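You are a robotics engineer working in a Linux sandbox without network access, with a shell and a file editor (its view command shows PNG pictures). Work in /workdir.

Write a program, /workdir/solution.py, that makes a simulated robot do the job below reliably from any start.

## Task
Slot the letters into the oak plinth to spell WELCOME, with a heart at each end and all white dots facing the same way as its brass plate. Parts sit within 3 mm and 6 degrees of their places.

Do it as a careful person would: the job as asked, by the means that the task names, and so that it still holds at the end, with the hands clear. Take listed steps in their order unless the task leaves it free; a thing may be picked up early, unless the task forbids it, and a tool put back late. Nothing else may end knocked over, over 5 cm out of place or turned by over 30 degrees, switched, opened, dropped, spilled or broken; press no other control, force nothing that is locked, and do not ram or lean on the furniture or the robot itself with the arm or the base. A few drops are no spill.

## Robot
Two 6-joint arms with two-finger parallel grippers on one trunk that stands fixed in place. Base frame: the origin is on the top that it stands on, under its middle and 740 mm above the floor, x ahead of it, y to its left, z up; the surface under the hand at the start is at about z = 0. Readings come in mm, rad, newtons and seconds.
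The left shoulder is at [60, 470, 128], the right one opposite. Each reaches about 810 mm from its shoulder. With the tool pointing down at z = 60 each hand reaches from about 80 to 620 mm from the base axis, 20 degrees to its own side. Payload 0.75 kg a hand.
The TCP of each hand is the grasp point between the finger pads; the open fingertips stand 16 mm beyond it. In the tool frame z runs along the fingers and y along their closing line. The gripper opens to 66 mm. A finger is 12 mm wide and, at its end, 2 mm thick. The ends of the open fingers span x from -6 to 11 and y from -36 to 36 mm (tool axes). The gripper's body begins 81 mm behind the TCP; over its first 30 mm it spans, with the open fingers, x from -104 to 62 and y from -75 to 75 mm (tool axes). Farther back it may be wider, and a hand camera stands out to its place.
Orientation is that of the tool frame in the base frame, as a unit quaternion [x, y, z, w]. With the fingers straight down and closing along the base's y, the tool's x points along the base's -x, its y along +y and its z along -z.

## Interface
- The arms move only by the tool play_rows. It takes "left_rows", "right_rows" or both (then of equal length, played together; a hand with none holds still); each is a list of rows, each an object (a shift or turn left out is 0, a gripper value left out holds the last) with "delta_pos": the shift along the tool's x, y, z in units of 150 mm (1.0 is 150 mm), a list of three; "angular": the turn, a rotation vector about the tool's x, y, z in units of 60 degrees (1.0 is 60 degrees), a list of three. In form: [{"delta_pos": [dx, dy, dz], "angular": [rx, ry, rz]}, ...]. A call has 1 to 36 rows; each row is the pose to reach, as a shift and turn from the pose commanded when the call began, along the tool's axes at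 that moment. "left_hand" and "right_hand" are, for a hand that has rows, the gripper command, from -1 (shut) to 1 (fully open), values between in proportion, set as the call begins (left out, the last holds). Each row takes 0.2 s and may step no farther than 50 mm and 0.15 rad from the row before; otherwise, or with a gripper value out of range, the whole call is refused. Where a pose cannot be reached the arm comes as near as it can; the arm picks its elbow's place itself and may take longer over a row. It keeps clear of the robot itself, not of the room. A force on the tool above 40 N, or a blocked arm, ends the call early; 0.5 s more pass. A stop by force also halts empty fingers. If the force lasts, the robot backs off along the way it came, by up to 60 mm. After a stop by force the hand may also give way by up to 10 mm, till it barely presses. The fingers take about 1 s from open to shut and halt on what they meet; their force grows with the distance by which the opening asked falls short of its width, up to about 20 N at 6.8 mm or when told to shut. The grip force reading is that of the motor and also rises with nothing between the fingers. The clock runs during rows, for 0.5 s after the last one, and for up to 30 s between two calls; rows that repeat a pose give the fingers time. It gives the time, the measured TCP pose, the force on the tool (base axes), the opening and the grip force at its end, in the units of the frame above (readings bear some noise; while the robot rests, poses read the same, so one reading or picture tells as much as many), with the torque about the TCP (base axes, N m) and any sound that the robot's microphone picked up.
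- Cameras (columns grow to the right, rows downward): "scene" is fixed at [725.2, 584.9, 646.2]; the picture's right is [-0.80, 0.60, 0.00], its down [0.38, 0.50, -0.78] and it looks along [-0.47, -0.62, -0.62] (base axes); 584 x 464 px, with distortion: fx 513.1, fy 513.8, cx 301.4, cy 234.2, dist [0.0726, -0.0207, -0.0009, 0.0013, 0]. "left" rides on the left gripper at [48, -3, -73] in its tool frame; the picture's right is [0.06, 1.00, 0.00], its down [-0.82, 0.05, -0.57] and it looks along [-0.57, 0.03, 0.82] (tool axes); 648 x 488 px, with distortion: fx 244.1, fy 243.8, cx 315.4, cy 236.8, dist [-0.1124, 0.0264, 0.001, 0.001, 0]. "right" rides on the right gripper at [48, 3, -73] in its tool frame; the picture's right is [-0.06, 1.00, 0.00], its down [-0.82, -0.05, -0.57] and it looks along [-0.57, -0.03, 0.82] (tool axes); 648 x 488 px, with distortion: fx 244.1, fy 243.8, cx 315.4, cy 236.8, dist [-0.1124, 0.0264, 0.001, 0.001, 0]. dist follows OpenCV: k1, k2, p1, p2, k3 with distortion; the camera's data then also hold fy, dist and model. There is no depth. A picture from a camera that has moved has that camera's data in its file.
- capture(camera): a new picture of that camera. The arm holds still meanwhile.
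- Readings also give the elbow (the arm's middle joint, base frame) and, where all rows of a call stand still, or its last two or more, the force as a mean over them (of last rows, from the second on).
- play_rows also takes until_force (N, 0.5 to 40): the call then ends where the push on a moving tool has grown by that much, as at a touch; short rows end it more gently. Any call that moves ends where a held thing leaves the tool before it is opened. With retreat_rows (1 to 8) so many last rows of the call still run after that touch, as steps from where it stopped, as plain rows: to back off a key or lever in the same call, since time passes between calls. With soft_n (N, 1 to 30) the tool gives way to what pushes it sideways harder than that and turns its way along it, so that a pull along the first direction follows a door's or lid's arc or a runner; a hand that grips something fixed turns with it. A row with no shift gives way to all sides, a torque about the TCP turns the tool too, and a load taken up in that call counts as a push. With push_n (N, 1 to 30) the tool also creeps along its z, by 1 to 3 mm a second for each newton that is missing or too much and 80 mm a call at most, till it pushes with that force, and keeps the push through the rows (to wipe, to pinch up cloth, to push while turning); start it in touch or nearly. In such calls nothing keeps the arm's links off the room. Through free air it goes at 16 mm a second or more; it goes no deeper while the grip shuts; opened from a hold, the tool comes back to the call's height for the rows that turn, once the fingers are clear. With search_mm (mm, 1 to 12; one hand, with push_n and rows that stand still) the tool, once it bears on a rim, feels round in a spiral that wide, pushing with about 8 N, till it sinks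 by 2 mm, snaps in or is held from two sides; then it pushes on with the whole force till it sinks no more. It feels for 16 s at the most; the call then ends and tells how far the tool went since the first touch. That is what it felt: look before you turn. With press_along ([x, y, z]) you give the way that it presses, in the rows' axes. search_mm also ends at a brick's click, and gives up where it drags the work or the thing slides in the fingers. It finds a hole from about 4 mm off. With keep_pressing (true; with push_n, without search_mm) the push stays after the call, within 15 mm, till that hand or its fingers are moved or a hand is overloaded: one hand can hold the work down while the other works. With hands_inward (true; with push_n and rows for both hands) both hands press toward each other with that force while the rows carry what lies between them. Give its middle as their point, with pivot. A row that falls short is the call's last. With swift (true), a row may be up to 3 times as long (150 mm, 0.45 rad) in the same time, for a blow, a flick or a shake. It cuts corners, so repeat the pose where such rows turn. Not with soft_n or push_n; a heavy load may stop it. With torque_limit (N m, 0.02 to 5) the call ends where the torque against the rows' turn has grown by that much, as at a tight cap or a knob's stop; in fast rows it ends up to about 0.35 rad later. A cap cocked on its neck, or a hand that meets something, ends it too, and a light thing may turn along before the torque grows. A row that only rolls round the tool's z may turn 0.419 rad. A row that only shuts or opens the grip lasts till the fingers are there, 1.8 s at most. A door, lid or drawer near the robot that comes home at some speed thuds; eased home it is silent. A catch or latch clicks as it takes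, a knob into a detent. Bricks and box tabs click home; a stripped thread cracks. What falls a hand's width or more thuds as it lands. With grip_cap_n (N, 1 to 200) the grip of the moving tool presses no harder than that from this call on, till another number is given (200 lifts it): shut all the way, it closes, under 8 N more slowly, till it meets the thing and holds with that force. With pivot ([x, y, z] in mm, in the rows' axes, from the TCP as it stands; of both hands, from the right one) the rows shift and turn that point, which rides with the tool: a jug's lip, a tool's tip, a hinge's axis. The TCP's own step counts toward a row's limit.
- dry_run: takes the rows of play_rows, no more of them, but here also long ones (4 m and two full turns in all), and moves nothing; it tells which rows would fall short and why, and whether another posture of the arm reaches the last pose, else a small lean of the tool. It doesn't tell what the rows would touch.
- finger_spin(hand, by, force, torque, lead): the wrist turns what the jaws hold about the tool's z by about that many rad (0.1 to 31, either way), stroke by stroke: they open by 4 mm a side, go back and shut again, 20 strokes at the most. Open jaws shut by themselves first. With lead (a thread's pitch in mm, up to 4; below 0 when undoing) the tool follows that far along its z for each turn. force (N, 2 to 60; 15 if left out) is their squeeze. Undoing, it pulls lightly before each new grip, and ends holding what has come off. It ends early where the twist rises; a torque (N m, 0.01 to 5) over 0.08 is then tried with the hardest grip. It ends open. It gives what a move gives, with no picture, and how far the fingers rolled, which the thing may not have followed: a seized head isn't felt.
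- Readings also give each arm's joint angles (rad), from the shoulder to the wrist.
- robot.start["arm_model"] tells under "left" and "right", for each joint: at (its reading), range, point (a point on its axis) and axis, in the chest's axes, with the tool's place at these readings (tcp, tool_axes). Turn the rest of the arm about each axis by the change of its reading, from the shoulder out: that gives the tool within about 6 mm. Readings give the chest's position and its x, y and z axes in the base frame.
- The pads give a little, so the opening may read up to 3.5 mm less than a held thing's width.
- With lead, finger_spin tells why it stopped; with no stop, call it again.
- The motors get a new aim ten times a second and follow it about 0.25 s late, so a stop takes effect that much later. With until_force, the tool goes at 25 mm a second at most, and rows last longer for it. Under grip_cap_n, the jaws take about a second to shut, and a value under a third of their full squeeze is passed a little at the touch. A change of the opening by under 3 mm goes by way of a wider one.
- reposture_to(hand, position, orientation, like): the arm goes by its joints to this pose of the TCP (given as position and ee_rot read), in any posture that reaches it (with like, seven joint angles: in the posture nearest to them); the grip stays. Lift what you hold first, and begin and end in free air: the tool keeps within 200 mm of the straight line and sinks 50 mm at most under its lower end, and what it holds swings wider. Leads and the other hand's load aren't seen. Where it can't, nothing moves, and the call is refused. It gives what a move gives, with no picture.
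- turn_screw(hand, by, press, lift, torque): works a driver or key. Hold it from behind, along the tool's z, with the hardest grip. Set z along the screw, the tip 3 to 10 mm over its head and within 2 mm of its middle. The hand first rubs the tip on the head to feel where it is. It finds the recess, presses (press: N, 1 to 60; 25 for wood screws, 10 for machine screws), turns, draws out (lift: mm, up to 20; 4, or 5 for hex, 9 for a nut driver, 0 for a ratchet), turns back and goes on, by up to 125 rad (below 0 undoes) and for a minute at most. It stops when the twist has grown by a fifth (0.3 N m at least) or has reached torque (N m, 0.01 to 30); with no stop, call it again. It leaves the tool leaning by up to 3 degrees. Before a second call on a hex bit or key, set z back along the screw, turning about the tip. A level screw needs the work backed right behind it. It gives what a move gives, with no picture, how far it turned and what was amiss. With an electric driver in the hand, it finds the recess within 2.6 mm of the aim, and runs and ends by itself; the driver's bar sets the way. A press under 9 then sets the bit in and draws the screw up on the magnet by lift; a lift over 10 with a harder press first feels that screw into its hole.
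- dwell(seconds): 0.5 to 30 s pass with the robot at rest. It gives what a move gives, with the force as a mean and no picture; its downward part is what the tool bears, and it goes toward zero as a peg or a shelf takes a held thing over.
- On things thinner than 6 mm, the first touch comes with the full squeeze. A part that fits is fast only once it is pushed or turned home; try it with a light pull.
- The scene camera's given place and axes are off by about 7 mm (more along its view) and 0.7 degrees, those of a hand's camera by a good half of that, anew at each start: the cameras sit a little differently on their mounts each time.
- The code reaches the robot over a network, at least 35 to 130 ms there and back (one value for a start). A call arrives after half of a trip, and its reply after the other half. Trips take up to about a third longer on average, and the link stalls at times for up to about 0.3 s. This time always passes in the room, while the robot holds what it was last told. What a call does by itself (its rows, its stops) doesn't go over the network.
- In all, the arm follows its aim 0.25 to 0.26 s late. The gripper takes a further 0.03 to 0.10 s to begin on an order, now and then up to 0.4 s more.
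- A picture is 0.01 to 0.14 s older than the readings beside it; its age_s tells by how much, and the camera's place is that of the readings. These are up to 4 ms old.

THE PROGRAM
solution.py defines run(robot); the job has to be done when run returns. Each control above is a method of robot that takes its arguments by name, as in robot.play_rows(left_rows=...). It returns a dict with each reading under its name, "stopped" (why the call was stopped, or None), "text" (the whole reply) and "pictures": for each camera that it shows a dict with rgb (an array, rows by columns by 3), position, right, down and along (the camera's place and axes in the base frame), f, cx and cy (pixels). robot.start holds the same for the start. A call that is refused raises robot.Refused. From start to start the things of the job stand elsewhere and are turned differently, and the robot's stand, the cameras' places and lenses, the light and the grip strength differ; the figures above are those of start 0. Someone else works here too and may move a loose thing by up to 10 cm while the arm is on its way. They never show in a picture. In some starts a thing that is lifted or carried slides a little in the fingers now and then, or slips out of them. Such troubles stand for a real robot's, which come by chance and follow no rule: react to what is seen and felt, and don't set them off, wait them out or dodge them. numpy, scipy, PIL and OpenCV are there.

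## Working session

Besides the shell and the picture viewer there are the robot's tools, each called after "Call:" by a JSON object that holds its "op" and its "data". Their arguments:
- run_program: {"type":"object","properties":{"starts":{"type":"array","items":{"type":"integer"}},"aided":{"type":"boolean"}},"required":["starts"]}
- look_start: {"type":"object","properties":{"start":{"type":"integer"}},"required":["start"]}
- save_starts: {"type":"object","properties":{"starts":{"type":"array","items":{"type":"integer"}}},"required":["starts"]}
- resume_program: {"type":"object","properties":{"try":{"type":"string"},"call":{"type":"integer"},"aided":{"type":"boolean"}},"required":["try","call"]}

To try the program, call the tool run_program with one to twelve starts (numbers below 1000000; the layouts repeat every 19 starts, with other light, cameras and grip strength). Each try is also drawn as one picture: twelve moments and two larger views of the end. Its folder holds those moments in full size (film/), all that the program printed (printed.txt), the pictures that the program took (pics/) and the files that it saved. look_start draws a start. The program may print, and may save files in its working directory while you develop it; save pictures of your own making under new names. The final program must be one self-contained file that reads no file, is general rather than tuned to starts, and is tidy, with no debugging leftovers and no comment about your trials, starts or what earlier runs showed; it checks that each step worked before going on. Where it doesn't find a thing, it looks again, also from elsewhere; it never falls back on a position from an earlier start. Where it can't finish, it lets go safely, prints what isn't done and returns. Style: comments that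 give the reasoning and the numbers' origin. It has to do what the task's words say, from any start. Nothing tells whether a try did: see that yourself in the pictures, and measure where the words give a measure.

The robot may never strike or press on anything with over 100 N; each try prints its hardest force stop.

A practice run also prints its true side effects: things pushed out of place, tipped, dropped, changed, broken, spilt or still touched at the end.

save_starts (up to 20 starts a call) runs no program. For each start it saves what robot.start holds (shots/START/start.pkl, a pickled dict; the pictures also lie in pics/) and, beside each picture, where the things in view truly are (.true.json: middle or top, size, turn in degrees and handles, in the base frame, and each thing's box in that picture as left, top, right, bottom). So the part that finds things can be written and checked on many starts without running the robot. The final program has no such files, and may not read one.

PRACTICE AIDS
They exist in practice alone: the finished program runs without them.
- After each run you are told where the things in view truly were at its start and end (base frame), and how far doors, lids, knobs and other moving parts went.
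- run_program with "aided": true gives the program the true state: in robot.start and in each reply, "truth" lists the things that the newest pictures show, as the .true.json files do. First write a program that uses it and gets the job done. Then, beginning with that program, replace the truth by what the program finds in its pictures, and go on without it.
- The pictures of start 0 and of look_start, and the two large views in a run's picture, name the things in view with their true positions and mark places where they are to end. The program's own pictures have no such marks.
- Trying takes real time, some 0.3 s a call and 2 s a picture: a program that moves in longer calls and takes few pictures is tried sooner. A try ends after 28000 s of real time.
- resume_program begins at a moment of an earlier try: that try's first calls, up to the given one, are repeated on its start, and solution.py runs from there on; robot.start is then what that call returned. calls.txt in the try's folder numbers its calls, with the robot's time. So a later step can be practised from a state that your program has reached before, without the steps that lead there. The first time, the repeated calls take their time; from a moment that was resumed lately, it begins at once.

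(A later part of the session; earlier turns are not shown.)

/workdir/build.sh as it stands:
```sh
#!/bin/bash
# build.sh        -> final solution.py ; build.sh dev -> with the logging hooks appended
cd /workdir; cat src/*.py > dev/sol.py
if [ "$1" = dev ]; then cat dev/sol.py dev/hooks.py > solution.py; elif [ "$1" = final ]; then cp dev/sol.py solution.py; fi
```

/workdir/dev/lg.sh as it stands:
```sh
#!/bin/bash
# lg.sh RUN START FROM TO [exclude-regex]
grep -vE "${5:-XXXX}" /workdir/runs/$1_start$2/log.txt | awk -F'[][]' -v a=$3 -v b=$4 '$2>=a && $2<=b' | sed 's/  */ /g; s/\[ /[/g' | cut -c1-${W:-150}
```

Call:
{"op": "run_program", "data": {"starts": [345,347,346,353,356,358], "aided": true}}

```text
start 345: the program ran to its end; ended at 903 s after 575 calls; force stops 0; side effects: none; picture: runs/030_start345/film.png
truly, at the start (base frame, mm): oak plinth middle [437.0, -123.0, 15.0], turned 97.0 degrees; dotted heart middle [117.0, -193.0, 31.0], turned -161.0 degrees; dotted double-you letter middle [401.0, 197.0, 40.0], turned -75.0 degrees; dotted ee letter middle [374.0, -435.0, 9.0], turned 63.0 degrees; dotted ell letter middle [82.0, 58.0, 40.0], turned 76.0 degrees; dotted cee letter middle [285.0, -185.0, 46.0], turned 90.0 degrees; dotted oh letter middle [192.0, -57.0, 23.0], turned 175.0 degrees; dotted em letter middle [175.0, -328.0, 40.0], turned -157.0 degrees; dotted ee letter middle [215.0, 262.0, 9.0], turned -115.0 degrees; dotted heart middle [126.0, -96.0, 31.0], turned 43.0 degrees; dotted tee letter middle [285.0, -265.0, 46.0], turned 90.0 degrees; letter holder middle [295.0, 96.0, 10.0], turned 87.0 degrees; letter holder middle [285.0, -345.0, 10.0], turned 90.0 degrees
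truly, at the end (base frame, mm): oak plinth middle [437.0, -123.0, 15.0], turned 97.0 degrees; dotted heart middle [465.0, -350.0, 47.0], turned 97.0 degrees; dotted double-you letter middle [459.0, -294.0, 56.0], turned 97.0 degrees; dotted ee letter middle [452.0, -236.0, 56.0], turned 97.0 degrees; dotted ell letter middle [445.0, -180.0, 56.0], turned 97.0 degrees; dotted cee letter middle [438.0, -123.0, 56.0], turned 97.0 degrees; dotted oh letter middle [430.0, -67.0, 56.0], turned 97.0 degrees; dotted em letter middle [423.0, -10.0, 56.0], turned 98.0 degrees; dotted ee letter middle [417.0, 46.0, 56.0], turned 97.0 degrees; dotted heart middle [410.0, 102.0, 47.0], turned 97.0 degrees; letter holder middle [285.0, -345.0, 10.0], turned 90.0 degrees; dotted tee letter middle [285.0, -265.0, 46.0], turned 90.0 degrees
Done: all nine parts are seated.

start 347: the program ran to its end; ended at 863 s after 413 calls; force stops 0; side effects: none; picture: runs/030_start347/film.png
truly, at the start (base frame, mm): oak plinth middle [558.0, -174.0, 15.0], turned 109.0 degrees; dotted heart middle [272.0, -347.0, 31.0], turned -13.0 degrees; dotted double-you letter middle [493.0, 254.0, 25.0], turned 177.0 degrees; dotted ee letter middle [312.0, -497.0, 22.0], turned -131.0 degrees; dotted ell letter middle [305.0, 129.0, 9.0], turned -106.0 degrees; dotted cee letter middle [316.0, -270.0, 40.0], turned -145.0 degrees; dotted oh letter middle [333.0, -43.0, 40.0], turned 113.0 degrees; dotted em letter middle [236.0, -507.0, 40.0], turned -173.0 degrees; dotted ee letter middle [248.0, 199.0, 40.0], turned 131.0 degrees; dotted heart middle [395.0, 9.0, 37.0], turned 91.0 degrees; dotted tee letter middle [393.0, -277.0, 46.0], turned 90.0 degrees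; letter holder middle [394.0, 89.0, 10.0], turned 91.0 degrees; letter holder middle [393.0, -357.0, 10.0], turned 90.0 degrees
truly, at the end (base frame, mm): oak plinth middle [558.0, -174.0, 15.0], turned 109.0 degrees; dotted heart middle [631.0, -391.0, 47.0], turned 108.0 degrees; dotted double-you letter middle [612.0, -337.0, 56.0], turned 109.0 degrees; dotted ee letter middle [595.0, -282.0, 56.0], turned 109.0 degrees; dotted ell letter middle [576.0, -228.0, 56.0], turned 109.0 degrees; dotted cee letter middle [559.0, -175.0, 56.0], turned 108.0 degrees; dotted oh letter middle [540.0, -120.0, 56.0], turned 109.0 degrees; dotted em letter middle [522.0, -66.0, 56.0], turned 108.0 degrees; dotted ee letter middle [504.0, -12.0, 56.0], turned 109.0 degrees; dotted heart middle [486.0, 42.0, 47.0], turned 109.0 degrees; letter holder middle [393.0, -357.0, 10.0], turned 90.0 degrees; dotted tee letter middle [393.0, -277.0, 46.0], turned 90.0 degrees
Done: all nine parts are seated.

start 346: the program ran to its end; ended at 643 s after 419 calls; force stops 0; side effects: none; picture: runs/030_start346/film.png
truly, at the start (base frame, mm): oak plinth middle [448.0, -32.0, 15.0], turned 88.0 degrees; dotted heart middle [201.0, -185.0, 31.0], turned 135.0 degrees; dotted double-you letter middle [203.0, 251.0, 40.0], turned 104.0 degrees; dotted ee letter middle [222.0, -354.0, 40.0], turned 36.0 degrees; dotted ell letter middle [191.0, 115.0, 40.0], turned -127.0 degrees; dotted cee letter middle [188.0, -121.0, 40.0], turned 113.0 degrees; dotted oh letter middle [192.0, 33.0, 23.0], turned -14.0 degrees; dotted em letter middle [156.0, -286.0, 40.0], turned 81.0 degrees; dotted ee letter middle [475.0, 304.0, 40.0], turned -142.0 degrees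; dotted heart middle [362.0, 79.0, 31.0], turned 39.0 degrees; dotted tee letter middle [285.0, -165.0, 46.0], turned 90.0 degrees; letter holder middle [285.0, 185.0, 10.0], turned 90.0 degrees; letter holder middle [285.0, -245.0, 10.0], turned 90.0 degrees
truly, at the end (base frame, mm): oak plinth middle [448.0, -32.0, 15.0], turned 88.0 degrees; dotted heart middle [440.0, -259.0, 47.0], turned 88.0 degrees; dotted double-you letter middle [442.0, -202.0, 56.0], turned 88.0 degrees; dotted ee letter middle [444.0, -145.0, 56.0], turned 88.0 degrees; dotted ell letter middle [446.0, -88.0, 56.0], turned 88.0 degrees; dotted cee letter middle [449.0, -31.0, 56.0], turned 88.0 degrees; dotted oh letter middle [451.0, 25.0, 56.0], turned 87.0 degrees; dotted em letter middle [453.0, 82.0, 56.0], turned 88.0 degrees; dotted ee letter middle [455.0, 139.0, 56.0], turned 87.0 degrees; dotted heart middle [457.0, 196.0, 47.0], turned 88.0 degrees; letter holder middle [285.0, -245.0, 10.0], turned 90.0 degrees; dotted tee letter middle [285.0, -165.0, 46.0], turned 90.0 degrees; letter holder middle [285.0, 185.0, 10.0], turned 90.0 degrees
Done: all nine parts are seated.

start 353: the program ran to its end; ended at 701 s after 420 calls; force stops 0; side effects: none; picture: runs/030_start353/film.png
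truly, at the start (base frame, mm): oak plinth middle [491.0, -92.0, 15.0], turned 80.0 degrees; dotted heart middle [240.0, -306.0, 24.0], turned -163.0 degrees; dotted double-you letter middle [214.0, 112.0, 40.0], turned -68.0 degrees; dotted ee letter middle [547.0, -401.0, 40.0], turned 4.0 degrees; dotted ell letter middle [351.0, 155.0, 46.0], turned 90.0 degrees; dotted cee letter middle [246.0, -257.0, 9.0], turned 99.0 degrees; dotted oh letter middle [263.0, -101.0, 40.0], turned 67.0 degrees; dotted em letter middle [215.0, -453.0, 40.0], turned -74.0 degrees; dotted ee letter middle [163.0, 136.0, 40.0], turned 69.0 degrees; dotted heart middle [270.0, 16.0, 31.0], turned 157.0 degrees; dotted tee letter middle [335.0, -215.0, 46.0], turned 90.0 degrees; letter holder middle [351.0, 155.0, 10.0], turned 90.0 degrees; letter holder middle [335.0, -295.0, 10.0], turned 90.0 degrees
truly, at the end (base frame, mm): oak plinth middle [491.0, -92.0, 15.0], turned 80.0 degrees; dotted heart middle [453.0, -317.0, 47.0], turned 80.0 degrees; dotted double-you letter middle [462.0, -262.0, 56.0], turned 80.0 degrees; dotted ee letter middle [471.0, -205.0, 56.0], turned 80.0 degrees; dotted ell letter middle [481.0, -149.0, 56.0], turned 81.0 degrees; dotted cee letter middle [491.0, -92.0, 56.0], turned 81.0 degrees; dotted oh letter middle [500.0, -36.0, 56.0], turned 80.0 degrees; dotted em letter middle [510.0, 19.0, 56.0], turned 80.0 degrees; dotted ee letter middle [519.0, 77.0, 56.0], turned 81.0 degrees; dotted heart middle [529.0, 132.0, 47.0], turned 80.0 degrees; letter holder middle [335.0, -295.0, 10.0], turned 90.0 degrees; dotted tee letter middle [335.0, -215.0, 46.0], turned 90.0 degrees
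Done: all nine parts are seated.

start 356: the program ran to its end; ended at 771 s after 799 calls; force stops 0; side effects: none; picture: runs/030_start356/film.png
truly, at the start (base frame, mm): oak plinth middle [396.0, -33.0, 15.0], turned 91.0 degrees; dotted heart middle [327.0, -268.0, 9.0], turned 86.0 degrees; dotted double-you letter middle [54.0, 216.0, 40.0], turned 95.0 degrees; dotted ee letter middle [181.0, -233.0, 40.0], turned 102.0 degrees; dotted ell letter middle [189.0, 164.0, 40.0], turned 165.0 degrees; dotted cee letter middle [169.0, -123.0, 40.0], turned 63.0 degrees; dotted oh letter middle [126.0, 13.0, 40.0], turned 124.0 degrees; dotted em letter middle [391.0, -411.0, 24.0], turned -4.0 degrees; dotted ee letter middle [303.0, 337.0, 40.0], turned -79.0 degrees; dotted heart middle [298.0, 123.0, 37.0], turned 99.0 degrees; dotted tee letter middle [260.0, -208.0, 46.0], turned 96.0 degrees; letter holder middle [285.0, 203.0, 10.0], turned 99.0 degrees; letter holder middle [269.0, -288.0, 10.0], turned 96.0 degrees
truly, at the end (base frame, mm): oak plinth middle [396.0, -33.0, 15.0], turned 91.0 degrees; dotted heart middle [399.0, -262.0, 47.0], turned 91.0 degrees; dotted double-you letter middle [398.0, -205.0, 56.0], turned 91.0 degrees; dotted ee letter middle [397.0, -147.0, 56.0], turned 91.0 degrees; dotted ell letter middle [397.0, -91.0, 56.0], turned 91.0 degrees; dotted cee letter middle [396.0, -34.0, 56.0], turned 90.0 degrees; dotted oh letter middle [395.0, 24.0, 56.0], turned 91.0 degrees; dotted em letter middle [394.0, 81.0, 56.0], turned 91.0 degrees; dotted ee letter middle [393.0, 138.0, 56.0], turned 90.0 degrees; dotted heart middle [393.0, 194.0, 47.0], turned 91.0 degrees; letter holder middle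 [269.0, -288.0, 10.0], turned 96.0 degrees; dotted tee letter middle [260.0, -208.0, 46.0], turned 96.0 degrees; letter holder middle [284.0, 202.0, 10.0], turned 99.0 degrees
Done: all nine parts are seated.

start 358: the program ran to its end; ended at 571 s after 293 calls; force stops 1, the hardest at 45 N; side effects: none; picture: runs/030_start358/film.png
truly, at the start (base frame, mm): oak plinth middle [376.0, -121.0, 15.0], turned 94.0 degrees; dotted heart middle [128.0, -231.0, 31.0], turned -129.0 degrees; dotted double-you letter middle [262.0, 204.0, 46.0], turned 90.0 degrees; dotted ee letter middle [143.0, -377.0, 49.0], turned -165.0 degrees; dotted ell letter middle [168.0, -57.0, 40.0], turned -66.0 degrees; dotted cee letter middle [263.0, -146.0, 46.0], turned 89.0 degrees; dotted oh letter middle [262.0, -36.0, 46.0], turned 90.0 degrees; dotted em letter middle [375.0, -460.0, 40.0], turned -34.0 degrees; dotted ee letter middle [127.0, 300.0, 40.0], turned 101.0 degrees; dotted heart middle [262.0, 44.0, 37.0], turned 90.0 degrees; dotted tee letter middle [262.0, -226.0, 46.0], turned 89.0 degrees; letter holder middle [262.0, 124.0, 10.0], turned 90.0 degrees; letter holder middle [260.0, -306.0, 10.0], turned 89.0 degrees
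truly, at the end (base frame, mm): oak plinth middle [376.0, -121.0, 15.0], turned 94.0 degrees; dotted heart middle [393.0, -349.0, 47.0], turned 94.0 degrees; dotted double-you letter middle [389.0, -292.0, 56.0], turned 95.0 degrees; dotted ee letter middle [385.0, -234.0, 56.0], turned 94.0 degrees; dotted ell letter middle [380.0, -178.0, 56.0], turned 94.0 degrees; dotted cee letter middle [376.0, -121.0, 56.0], turned 94.0 degrees; dotted oh letter middle [372.0, -64.0, 56.0], turned 94.0 degrees; dotted em letter middle [367.0, -7.0, 56.0], turned 94.0 degrees; dotted ee letter middle [363.0, 50.0, 56.0], turned 94.0 degrees; dotted heart middle [359.0, 106.0, 47.0], turned 94.0 degrees; letter holder middle [260.0, -306.0, 10.0], turned 89.0 degrees; dotted tee letter middle [262.0, -226.0, 46.0], turned 89.0 degrees
Done: all nine parts are seated.
```

```bash
cd /workdir; ./build.sh final; python dev/sum.py 030; n=$(grep -m1 STOPPED runs/030_start358/log.txt | sed 's/^\[\([0-9]*\)\].*/\1/'); W=260 dev/lg.sh 030 358 $((n-16)) $((n+22))
```

```text
030_start345 SURVEY@57 M->6r ~ E->7lB(t) [94 E has slid in fingers] m again(t) E->7l [129 E has slid in fingers] m again(t) E->7l O->5l(t) O->5r(t) O->5r C->4r [251 C has slid in fingers] m again heart->8l L->3l(t) [389 L has slid in fingers] m again(t) L->3r E->2rB(t) E->2r ~ W->1l(t) W->1r [515 W has slid in fingers] m again heart->0r ~ END@575 real 866 

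030_start346 SURVEY@62 C->4r O->5l(t) O->5l M->6r(t) M->6l w L->3r E->7l E->2r heart->8l W->1r heart->0r END@419 real 606 

030_start347 SURVEY@46 E->7l [49 W is no longer where it was] search E->7l [62 W is no longer where it was] search E->7l [75 W is no longer where it was] search E->7l [99 E has slid in fingers] m again [109 plinth or a holder is no longer where it was] BARS m again M->6r heart->8l w O->5r ~ ~ w C->4r heart->0r L->3lB(t) mv0 [269 plinth or a holder is no longer where it was] BARS m again(t) [289 L doesn't look as expected] search L->3r ~ W->1l(t) ~ W->1r E->2r(t) E->2r w END@413 real 823 

030_start353 SURVEY@46 M->6rB(t) [132 M has slid in fingers] m again(t) M->6l O->5r E->7l ~ heart->8l heart->0r [255 heart has slid in fingers] m again C->4rB(t) [283 C is not between fingers] search C->4rB(t) C->4r ~ w L->3r E->2r W->1r END@420 real 681 

030_start356 SURVEY@51 O->5r C->4r [88 C has slid in fingers] m again ~ M->6r(t) ~ mv1 M->6l [138 M has slid in fingers] m again L->3l w E->7l E->2r heart->8l W->1l(t) W->1r heart->0rB(t) [725 heart doesn't look as expected] search heart->0rB(t) heart->0r END@799 real 803 

030_start358 SURVEY@49 M->6r ~ E->7l ~ w O->5r heart->8l ~ ~ ~ C->4r [157 C has slid in fingers] m again L->3r E->2r [205 stopped in row 7 (right hand): force on tool pas] m again ~ W->1r ~ w f heart->0r ~ END@293 real 623 

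[189] glide miss [0.8 -0.4 2.1] ang 0.1 z 65.3 F [0.9 0.3 13.8]
[190] glide miss [0. 0. 2.1] ang 0.0 z 65.3 F [1.1 0.8 13.1]
[191] look right [(65, 65), (7, 7), (2, 2)] slack [-0. 0. -0.1 0. -0. -0. ]
[191] check [0.1 -0.2 0.7 -0.2 -1.1 -0.3] share 0.91/0.94 TRUTH d [2. 0.3 0.6] dyaw -0.2 tilt 1 (est 0.3)
[194] look right [(107, 107), (11, 11), (13, 13)] slack [0. -0.1 0. 0. -0. -0. ]
[194] locate L [-0.1 0.1 0.3 -0.1 0.1 -0.1] share 0.96 TRUTH d [1.6 0.3 -0.2] dyaw -0.1 tilt 0 (est 0.2)
[198] PICK E->2 right A pad [-13. 0. 41.] x [1. 0. 0.3] lean 15>15 cost 1.2 SEAT
[200] look right [(51, 51), (0, 0), (27, 27)] slack [-0. 0.1 -0.1 -0. -0. 0. ]
[200] locate E [-0.3 -1.4 -0.1 0. -0. 2.2] share 0.63 TRUTH d [-4.6 0.2 8.1] dyaw -0.8 tilt 4 (est 0.1)
[202] glide miss [-0.5 -0.1 0. ] ang 0.4 z 57.7 F [-3.2 -3. 1.1]
[204] look right [(13, 13), (0, 0), (12, 12)] slack [-0.1 0.2 0. -0. -0. 0. ]
[204] note [-2. 0.1 -6.6 0.3 2.6 0.3] share 0.48 TRUTH d [-4.6 -0.7 8.1] dyaw -0.5 tilt 4 (est 0.2)
[205] STOPPED stopped in row 7 (right hand): the force on the tool passed its limit at 45 N (the readings are from after the stop); the commanded pose is now the measured one
[205] SETBACK stopped in row 7 (right hand): the force on the tool passed its limit at 45 N (the readings are from after the stop); the commanded pose is now the measured one
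[212] look right [(6, 6), (90, 90), (80, 80)] slack [-0.1 0.1 0. -0. -0.1 0. ]
[212] look left [(27, 31), (11, 11), (54, 54)] slack [0.2 -0. -0. 0. 0. 0. ]
[212] note [0.9 0.1 -0.1 0. -0.3 -0.3] share 0.85 TRUTH d [2.3 -1.1 -0.1] dyaw 0.4 tilt 29 (est 29.1)
[212] MEASURED [-23.6 -1.5 -37. -1.2 13.9 -0.5] pad [-8.3 -0.1 78.3]
[212] PUT again SEAT cost 1.2
[215] look right [(77, 77), (17, 17), (25, 25)] slack [0.1 -0.1 -0. -0. 0. 0. ]
[215] note [0.9 -0.2 0.3 -0.1 -0.4 -0. ] share 0.88 TRUTH d [1. -0.4 1.8] dyaw -0.0 tilt 1 (est 1.3)
[215] check* [0.7 -0.3 1.7 -0. -1.1 0.1] share 0.85/0.85 TRUTH d [1. -0.4 1.8] dyaw -0.0 tilt 1 (est 1.3)
[217] look right [(57, 57), (0, 0), (25, 25)] slack [-0. -0. -0.2 -0. -0. 0. ]
[217] check [-0.4 0.3 -0.8 0.2 0.2 -0.3] share 0.87/0.88 TRUTH d [2. -0.1 1.7] dyaw -0.0 tilt 1 (est 0.3)
[218] glide miss [-0.7 -0.4 0. ] ang 0.3 z 116.6 F [0.4 -0.9 2.5]
[219] glide miss [-0.6 0.2 -0.1] ang 0.2 z 104.4 F [1.7 0.1 2.7]
[220] glide miss [0.5 -0. 2.5] ang 0.3 z 101.1 F [1.3 -2.1 10.5]
[221] glide miss [0.2 0.3 2.7] ang 0.1 z 101.2 F [-0.6 -3.7 10.1]
[222] look right [(51, 51), (0, 0), (25, 25)] slack [-0. -0. -0.4 0. -0. 0. ]
[222] check [-0.6 0.2 -0.7 0.1 0.3 0.1] share 0.87/0.88 TRUTH d [2. 0.1 1.4] dyaw -0.2 tilt 0 (est 0.2)
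[225] look right [(85, 85), (0, 0), (25, 25)] slack [0.1 -0.1 -0. 0. 0. 0. ]
[225] locate E [0.7 0.2 0.2 0. -0.1 -0.1] share 0.81 TRUTH d [1.5 0.4 -0.3] dyaw -0.0 tilt 0 (est 0.1)
[225] PICK W->1 right A pad [-1. 0. 47.] x [0.7 0. 0.7] lean 45>45 cost 4.0 SEAT
[227] look right [(0, 0), (102, 102), (0, 0)] slack [0.2 0.1 -0. -0. 0. -0. ]
[227] locate W [-0.4 -0. -0.2 -0.2 -0. 0.1] share 0.98 TRUTH d [3.2 -0.2 -0.3] dyaw -0.7 tilt 0 (est 0.5)
```

```bash
cd /workdir && ls dev/FLIP dev/DROP dev/FORCE 2>&1; ./build.sh final && python /tmp/unused.py; wc -l solution.py src/*.py; diff <(cat dev/sol.py) solution.py && echo same; ls runs | tail -8
```

```text
ls: cannot access 'dev/FLIP': No such file or directory
ls: cannot access 'dev/DROP': No such file or directory
ls: cannot access 'dev/FORCE': No such file or directory
def run 2634
  2637 solution.py
   111 src/10_geometry.py
    74 src/20_kinematics.py
   141 src/25_arm.py
   215 src/30_shapes.py
   192 src/40_view.py
   367 src/50_map.py
   105 src/60_fit.py
   302 src/65_parts.py
    69 src/70_room.py
    93 src/72_grasps.py
    52 src/74_held.py
    67 src/75_paths.py
   186 src/80_plan.py
    95 src/84_mover.py
   208 src/86_scout.py
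   159 src/88_handler.py
   201 src/90_job.py
  5274 total
same
029_start332
029_start333
030_start345
030_start346
030_start347
030_start353
030_start356
030_start358
```

```bash
cd /workdir && sed -n 1,420p solution.py
```

```text
"""Slots the letters and hearts into the plinth, so that it reads WELCOME from the side of its plate.

The hands' cameras first survey the table.  The edges of the plinth and of the two holders calibrate
arms and cameras, and the parts are found by fitting their outlines to the pictures.  Each part is
then carried to its socket, by way of the table where no single grasp serves at both ends.  Pictures
and the fingers' opening check every step; a part that has slid, fallen or been moved is measured or
sought anew.  A last look goes over the finished word.
"""

import itertools
from collections import Counter, namedtuple
from contextlib import contextmanager

import cv2
import numpy as np
from scipy import ndimage
from scipy.spatial.transform import Rotation

# ---------------------------------------------------------------------------
# Rigid motions.  Lengths are in mm, angles in rad, poses are 4 x 4 matrices.
# ---------------------------------------------------------------------------

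DEG = np.pi / 180
UP = np.array([0.0, 0.0, 1.0])


def rot_x(a):
    c, s = np.cos(a), np.sin(a)
    return np.array([[1.0, 0, 0], [0, c, -s], [0, s, c]])


def rot_y(a):
    c, s = np.cos(a), np.sin(a)
    return np.array([[c, 0, s], [0, 1.0, 0], [-s, 0, c]])


def rot_z(a):
    c, s = np.cos(a), np.sin(a)
    return np.array([[c, -s, 0], [s, c, 0], [0, 0, 1.0]])


def pose(rot=None, at=(0, 0, 0)):
    out = np.eye(4)
    if rot is not None:
        out[:3, :3] = rot
    out[:3, 3] = at
    return out


def aimed_tool(yaw, tilt, at=(0, 0, 0)):
    """A tool that points down, turned and tilted by so many degrees."""
    return pose(rot_z(yaw * DEG) @ rot_y(np.pi + tilt * DEG), at)


def inverse(t):
    return pose(t[:3, :3].T, -t[:3, :3].T @ t[:3, 3])


def apply(t, points):
    return points @ t[:3, :3].T + t[:3, 3]


def shifted(t, by):
    return pose(t[:3, :3], t[:3, 3] + by)


def from_twist(x):
    """The pose of a shift x[:3] and a rotation vector x[3:]."""
    return pose(cv2.Rodrigues(np.array(x[3:], float))[0], x[:3])


def to_twist(t):
    return np.r_[t[:3, 3], Rotation.from_matrix(t[:3, :3]).as_rotvec()]


def gap(a, b):
    """Distance and angle between two poses."""
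    cos = (np.sum(a[:3, :3] * b[:3, :3]) - 1) / 2
    return np.linalg.norm(a[:3, 3] - b[:3, 3]), np.arccos(np.clip(cos, -1, 1))


def close(a, b, mm, degrees):
    distance, angle = gap(a, b)
    return distance < mm and angle < degrees * DEG


def between(a, b, share):
    return a @ from_twist(share * to_twist(inverse(a) @ b))


def adjoint(t):
    """Takes a small twist given in the frame t to the frame in which t is given."""
    rot = t[:3, :3]
    out = np.zeros((6, 6))
    out[:3, :3] = out[3:, 3:] = rot
    out[:3, 3:] = np.cross(t[:3, 3], rot.T).T
    return out


def unit(v):
    return v / np.maximum(np.linalg.norm(v, axis=-1, keepdims=True), 1e-9)


def heading(t):
    return np.arctan2(t[1, 0], t[0, 0])


def wrap(a):
    return (a + np.pi) % (2 * np.pi) - np.pi


# ---------------------------------------------------------------------------
# Arm kinematics.  The lengths and limits are those of robot.start["arm_model"];
# its third joint is a dummy and is left out.  The left arm mirrors the right.
# ---------------------------------------------------------------------------

HANDS = ("right", "left")
MIRROR = {"right": 1.0, "left": -1.0}
SHOULDER = {"right": np.array([60.0, -470.0, 128.0]), "left": np.array([60.0, 470.0, 128.0])}
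UPPER_ARM = np.array([59.55, 0.0, 300.0])
KINK = np.arctan2(UPPER_ARM[0], UPPER_ARM[2])
FOREARM = 300.0
WRIST_TO_TCP = 199.8
JOINT_LOW = np.array([-3.054, -1.815, 0.035, -3.054, -1.832, -3.054])
JOINT_HIGH = np.array([3.054, 1.221, 3.106, 3.054, 2.199, 3.054])
REAL_JOINTS = [0, 1, 3, 4, 5, 6]


def other(hand):
    return HANDS[hand == "right"]


def chain(hand, q):
    """The tool's pose, and a point on each joint's axis and that axis."""
    side, shoulder = MIRROR[hand], SHOULDER[hand]
    waist = rot_z(side * q[0])
    upper = waist @ rot_y(q[1])
    elbow = shoulder + upper @ UPPER_ARM
    fore = upper @ rot_y(q[2])
    wrist = elbow + FOREARM * fore[:, 2]
    rolled = fore @ rot_z(side * q[3])
    bent = rolled @ rot_y(q[4])
    tool = pose(bent @ rot_z(side * q[5]), wrist + WRIST_TO_TCP * bent[:, 2])
    points = np.array([shoulder, shoulder, elbow, wrist, wrist, wrist])
    axes = np.array([side * UP, waist[:, 1], waist[:, 1], side * fore[:, 2], rolled[:, 1], side * bent[:, 2]])
    return tool, points, axes


def forward(hand, q):
    return chain(hand, q)[0]


def jacobian(hand, q):
    """The tool's pose, and its twist in its own axes for a turn of each joint."""
    tool, points, axes = chain(hand, q)
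    rot = tool[:3, :3]
    return tool, np.c_[np.cross(axes, tool[:3, 3] - points) @ rot, axes @ rot].T


def backward(hand, tools):
    """Joint angles for one tool pose or an array of them, elbow up and wrist bent down; NaN where it is too far."""
    side = MIRROR[hand]
    x, y, z = np.moveaxis(tools[..., :3, 3] - WRIST_TO_TCP * tools[..., :3, 2] - SHOULDER[hand], -1, 0)
    upper = np.linalg.norm(UPPER_ARM)
    cos = (x * x + y * y + z * z - upper ** 2 - FOREARM ** 2) / (2 * upper * FOREARM)
    fold = np.arccos(np.where(np.abs(cos) < 1, cos, np.nan))
    waist = np.arctan2(y, x)
    lift = np.arctan2(np.hypot(x, y), z) - np.arctan2(FOREARM * np.sin(fold), upper + FOREARM * cos) - KINK
    pitch = lift + fold + KINK
    along = np.stack([np.cos(waist) * np.sin(pitch), np.sin(waist) * np.sin(pitch), np.cos(pitch)], -1)
    across = np.stack([-np.sin(waist), np.cos(waist), 0 * waist], -1)
    rest = np.stack([np.cross(across, along), across, along], -2) @ tools[..., :3, :3]
    return np.stack([side * waist, lift, fold + KINK, side * np.arctan2(rest[..., 1, 2], rest[..., 0, 2]),
                     np.arccos(np.clip(rest[..., 2, 2], -1, 1)),
                     side * np.arctan2(rest[..., 2, 1], -rest[..., 2, 0])], -1)


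def strain(q):
    """A cost that rises near a joint's limit and near a straight elbow or wrist; infinite at them."""
    spare = np.minimum(q - JOINT_LOW, JOINT_HIGH - q).min(-1)
    bend = np.minimum(q[..., 2] - KINK, q[..., 4])
    cost = (np.maximum(0.2 - spare, 0) / 0.15) ** 2 + (np.maximum(0.6 - bend, 0) / 0.3) ** 2
    return np.where((spare > 0.05) & (bend > 0.22), cost, np.inf)


# ---------------------------------------------------------------------------
# Moving an arm
# ---------------------------------------------------------------------------


class Setback(Exception):
    """A step didn't work; the job goes on from a fresh look."""


class NoWay(Setback):
    """A move wasn't begun, as its way isn't clear."""


class Arm:
    """Drives one arm to given joint readings.

    Friction lets each soft joint rest anywhere within a band round its aim, and the arm's weight
    shifts and widens that band.  So each joint is aimed beyond its goal by the edge of the band
    towards which it moves.
    """

    # Aim minus reading of a rising and of a falling joint (mrad), fitted to some hundred moves:
    # a fixed part, and a part for each metre of the gripper's lever about the joint.
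    EDGE = np.array([[3, 8.7, 8.5, 3.5, 3, 4], [-3, -4, -12.8, -3.5, -3, -3.5]]) / 1000
    EDGE_BY_LEVER = np.array([[0, -29, -23, -105, -85, 0], [0, -80, 0, -105, -85, 0]]) / 1000
    # The joints read in steps of 1.5 mrad.
    GRAIN = 0.0008

    def __init__(self, robot, hand):
        self.robot, self.hand = robot, hand
        # What the last moves have shown the edges to differ by.
        self.drift = np.zeros((2, 6))
        self.verdicts = {}
        self.read(robot.start)
        self.aim = self.q

    def edges(self, q):
        tool, points, axes = chain(self.hand, q)
        levers = np.sum(np.cross(apply(tool, -110 * UP) - points, -UP) * axes, 1) / 1000
        return self.EDGE + self.EDGE_BY_LEVER * levers + self.drift

    def read(self, reply):
        self.q = np.array(reply[self.hand + "_joint angles"])[REAL_JOINTS]
        self.opening = reply[self.hand + "_opening"]

    def call(self, control, **arguments):
        try:
            reply = control(**arguments)
        except self.robot.Refused as refusal:
            raise Setback(f"a move was refused: {refusal}") from refusal
        self.read(reply)
        return reply

    def sync(self):
        """Rows count from the commanded pose, which no reading tells; a move by joints sets it."""
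        self.aim = self.q + self.edges(self.q).mean(0)
        tool = forward(self.hand, self.aim)
        self.call(self.robot.reposture_to, hand=self.hand, position=tool[:3, 3].tolist(),
                  orientation=Rotation.from_matrix(tool[:3, :3]).as_quat().tolist(),
                  like=np.insert(self.aim, 2, 0.0).tolist())

    def rows(self, aims):
        here = inverse(forward(self.hand, self.aim))
        twists = [to_twist(here @ forward(self.hand, aim)) for aim in aims]
        return {self.hand + "_rows": [{"delta_pos": (t[:3] / 150).tolist(), "angular": (t[3:] / (60 * DEG)).tolist()}
                                      for t in twists]}

    def play(self, aims, **options):
        """Plays aims, in as many calls as it takes to keep each under 36 rows and half a turn."""
        while aims:
            here = forward(self.hand, self.aim)
            count = next((k for k, aim in enumerate(aims) if k == 36 or gap(here, forward(self.hand, aim))[1] > 2.9),
                         len(aims))
            reply = self.call(self.robot.play_rows, **self.rows(aims[:count]), **options)
            self.aim, aims = aims[count - 1], aims[count:]
            # No joint's band reaches farther than 0.05 rad.
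            if reply["stopped"] or np.abs(self.aim - self.q).max() > 0.1:
                self.aim = self.q
                raise Setback(reply["stopped"] or "the arm fell short")

    def may_follow(self, path):
        """Whether the robot, which keeps the arm off its own body by rules of its own, allows a path."""
        key = tuple(np.round(path[-1], 2))
        if key not in self.verdicts:
            text = self.robot.dry_run(**self.rows([q + self.edges(q).mean(0) for q in path]))["text"]
            # The first row leads straight to the path, as the real move won't, so its failure means little.
            self.verdicts[key] = "fall short" not in text or "(row 1:" in text and "no clear posture" not in text
        return self.verdicts[key]

    def fingers(self, opening):
        self.play([self.aim], **{self.hand + "_hand": 2 * opening / FULL_OPENING - 1})

    def feel_for_hole(self):
        """Presses lightly down and feels round in a spiral."""
        down = -forward(self.hand, self.aim)[2, :3]
        self.call(self.robot.play_rows, **self.rows([self.aim]), push_n=8, search_mm=7, press_along=down.tolist())
        self.sync()

    def follow(self, path, step=45.0, learn=True):
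        """Moves along a list of joint readings, by at most step (mm) a row."""
        self.drift *= np.exp(-np.abs(path[-1] - self.q).max() / 0.5)
        aims, q, joints = [self.aim], self.q, np.arange(6)
        falls, moved = np.zeros(6, int), np.zeros(6, bool)
        for goal in subdivide(self.hand, [self.q] + list(path), 10.0)[1:]:
            moves = np.abs(goal - q) > self.GRAIN
            falls, moved = np.where(moves, goal < q, falls), moved | moves
            # A joint that turns back crosses its band before it moves.
            lead = self.edges(goal)[falls, joints]
            aims += [np.where(moves, q + lead, aims[-1]), np.where(moves, goal + lead, aims[-1])]
            q = np.where(moves, goal, q)
        self.play(paced(self.hand, aims, step))
        if learn:
            self.drift[falls, joints] += moved * 0.6 * (q - self.q).clip(-0.01, 0.01)


def lengths(hand, path):
    """The steps of a joint path in mm.  A row may go 50 mm or 0.15 rad, so a rad counts as 330 mm."""
    tools = [forward(hand, q) for q in path]
    steps = np.array([gap(a, b) for a, b in zip(tools, tools[1:])]) * [1, 330]
    return np.maximum(steps.max(1), 200 * np.abs(np.diff(path, axis=0)).max(1))


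def subdivide(hand, path, step):
    """Fills a joint path in with points about step (mm) apart."""
    out = [path[0]]
    for a, b in zip(path, path[1:]):
        count = int(lengths(hand, np.linspace(a, b, 5)).sum() / step) + 1
        out += list(np.linspace(a, b, count + 1)[1:])
    return out


def paced(hand, path, step):
    """Rows along a joint path.  They shorten to 2 mm at its end, as the arm stops wide of a long row."""
    along = np.r_[0, np.cumsum(lengths(hand, path) + 1e-9)]
    left = [0.0]
    while left[-1] < along[-1]:
        left.append(left[-1] + min(step, 2 + 0.45 * left[-1]))
    marks = along[-1] * (1 - np.array(left[-2::-1]) / left[-1])
    return list(np.array([np.interp(marks, along, joint) for joint in np.transpose(path)]).T)


# ---------------------------------------------------------------------------
# The parts.  Each is an outline in its x (reading direction) and z (up), 18 mm
# thick along y, with the dots on the -y face and the origin under the tenon.
# The outlines were measured on pictures rectified to the parts' faces.
# ---------------------------------------------------------------------------

HALF_THICK = 9.0
COLLAR_TOP = 19.6
TOP = 79.0
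# Tenon and collar.  The tenon's lowest 2.5 mm are bevelled all round, which guides it into a socket.
FOOT = [(-14, 2.5), (-11.5, 0), (11.5, 0), (14, 2.5), (14, 15), (24, 15),
        (24, COLLAR_TOP), (-24, COLLAR_TOP), (-24, 15), (-14, 15)]
SOCKET_DEPTH = 14.0
PAINT, WOOD = 1, 2


def mirrored(right_half):
    """A symmetric outline from its right half, which is listed from the bottom up."""
    return right_half + [(-x, z) for x, z in right_half[::-1] if x]


def oval(x, z, half_width, half_height, first, last):
    angles = np.linspace(first, last, int(abs(last - first) / 14) + 1) * DEG
    return [(x + half_width * np.cos(a), max(z + half_height * np.sin(a), COLLAR_TOP)) for a in angles]


# Counter-clockwise round the paint; a second outline is a hole.
OUTLINES = {
    "W": [mirrored([(0, 41), (6.5, COLLAR_TOP), (15.7, COLLAR_TOP), (25.6, TOP), (15.7, TOP), (9.8, 45.3),
                    (3.3, 69.3)])],
    "E": [[(-18.6, COLLAR_TOP), (18.6, COLLAR_TOP), (18.6, 30), (-7.2, 30), (-7.2, 44.3), (13.6, 44.3),
           (13.6, 54.3), (-7.2, 54.3), (-7.2, 68.9), (18.6, 68.9), (18.6, TOP), (-18.6, TOP)]],
    "L": [[(-18.6, COLLAR_TOP), (18.6, COLLAR_TOP), (18.6, 30), (-7.2, 30), (-7.2, TOP), (-18.6, TOP)]],
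    "C": [oval(0, 49, 22.6, 30, 29, 331) + oval(0, 49, 11.8, 19.6, 323, 37)],
    "O": [oval(0, 49, 22.3, 30, 0, 345), oval(0, 49, 11.8, 19.5, 345, 0)],
    "M": [mirrored([(0, 32.4), (13.7, 53.9), (13.7, COLLAR_TOP), (24, COLLAR_TOP), (24, TOP), (15, TOP),
                    (0, 50.3)])],
    "T": [mirrored([(5.9, COLLAR_TOP), (5.9, 69), (21.8, 69), (21.8, TOP)])],
    "heart": [mirrored([(5, COLLAR_TOP), (12.5, 27.5), (19.5, 35.5), (23, 41.5), (24.3, 48.5), (23, 54.5),
                        (19.5, 59), (15, 61.8), (10, 62.6), (5, 61), (1.5, 57.5), (0, 55.5)])],
}
SYMMETRIC = ("W", "O", "M", "T", "heart")
# The dots (x, z) of those parts of the word whose form doesn't tell their front.
DOTS = {
    "W": [(-20, 74), (20, 74), (0, 64), (18, 62), (-18, 62), (2, 52), (16, 50), (-16, 49), (-6, 42), (7, 40),
          (-9, 30), (12, 29)],
    "O": [(3, 73), (-10, 69), (13, 66), (-16, 58), (17, 53), (-17, 45), (15, 36), (-13, 33), (9, 26), (-4, 25)],
    "M": [(-18, 71), (14, 63), (-12, 60), (7, 53), (19, 50), (-19, 50), (-5, 50), (-19, 38), (19, 37), (-19, 25),
          (19, 24)],
    "heart": [(-11, 57), (12, 57), (2, 49), (-19, 48), (18, 46), (12, 35), (-8, 32), (3, 26)],
}
# The sockets' contents as read from the plate's side, and the one spare letter.
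WORD = ("heart", "W", "E", "L", "C", "O", "M", "E", "heart")
SPARE = "T"


class Shape:
    """A part's solid, with what is needed to find it in pictures."""

    CELL = 0.25
    CORNER = np.array([-40.0, -12.0])

    def __init__(self, name):
        self.name = name
        self.colour = "pink" if name == "heart" else "green"
        self.outlines = [np.array(outline, float) for outline in OUTLINES[name]]
        self.labels = np.zeros((420, 320), np.uint8)
        for label, outlines in ((WOOD, [np.array(FOOT)]), (PAINT, self.outlines)):
            cells = [np.round((o - self.CORNER) / self.CELL * 16).astype(np.int32) for o in outlines]
            cv2.fillPoly(self.labels, cells, label, shift=4)
        solid = self.labels > 0
        self.distance = self.CELL * (ndimage.distance_transform_edt(~solid)
                                     - ndimage.distance_transform_edt(solid)).astype(np.float32)
        self.paint_depth = self.CELL * ndimage.distance_transform_edt(self.labels == PAINT).astype(np.float32)
        self.corners = np.concatenate(self.outlines + [np.array(FOOT)])
        self.half = np.array([np.abs(self.corners[:, 0]).max(), HALF_THICK, self.corners[:, 1].max() / 2])
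        self.middle = np.array([0, 0, self.half[2]])
        self.weight_at = self.lift(self.grid(2.0, PAINT, WOOD), [0]).mean(0)
        self.paint_points = self.lift(self.grid(5.0, PAINT), [-5.5, 5.5])
        self.hull = self.corners[cv2.convexHull(self.corners.astype(np.float32), returnPoints=False)[:, 0]]
        self.hull_points = self.lift(self.hull, [-HALF_THICK, HALF_THICK])
        self.make_edges()
        self.make_rests()

    def lookup(self, table, flat):
        """A table's values at points (x, z) of the outline's plane."""
        cells = (flat - self.CORNER) / self.CELL + 0.5
        return table[cells[..., 1].clip(0, 419).astype(int), cells[..., 0].clip(0, 319).astype(int)]

    def grid(self, spacing, *labels):
        flat = np.stack(np.meshgrid(np.arange(-30 + spacing / 2, 30, spacing), np.arange(spacing / 2, 80, spacing)), -1)
        return flat[np.isin(self.lookup(self.labels, flat), labels)]

    @staticmethod
```

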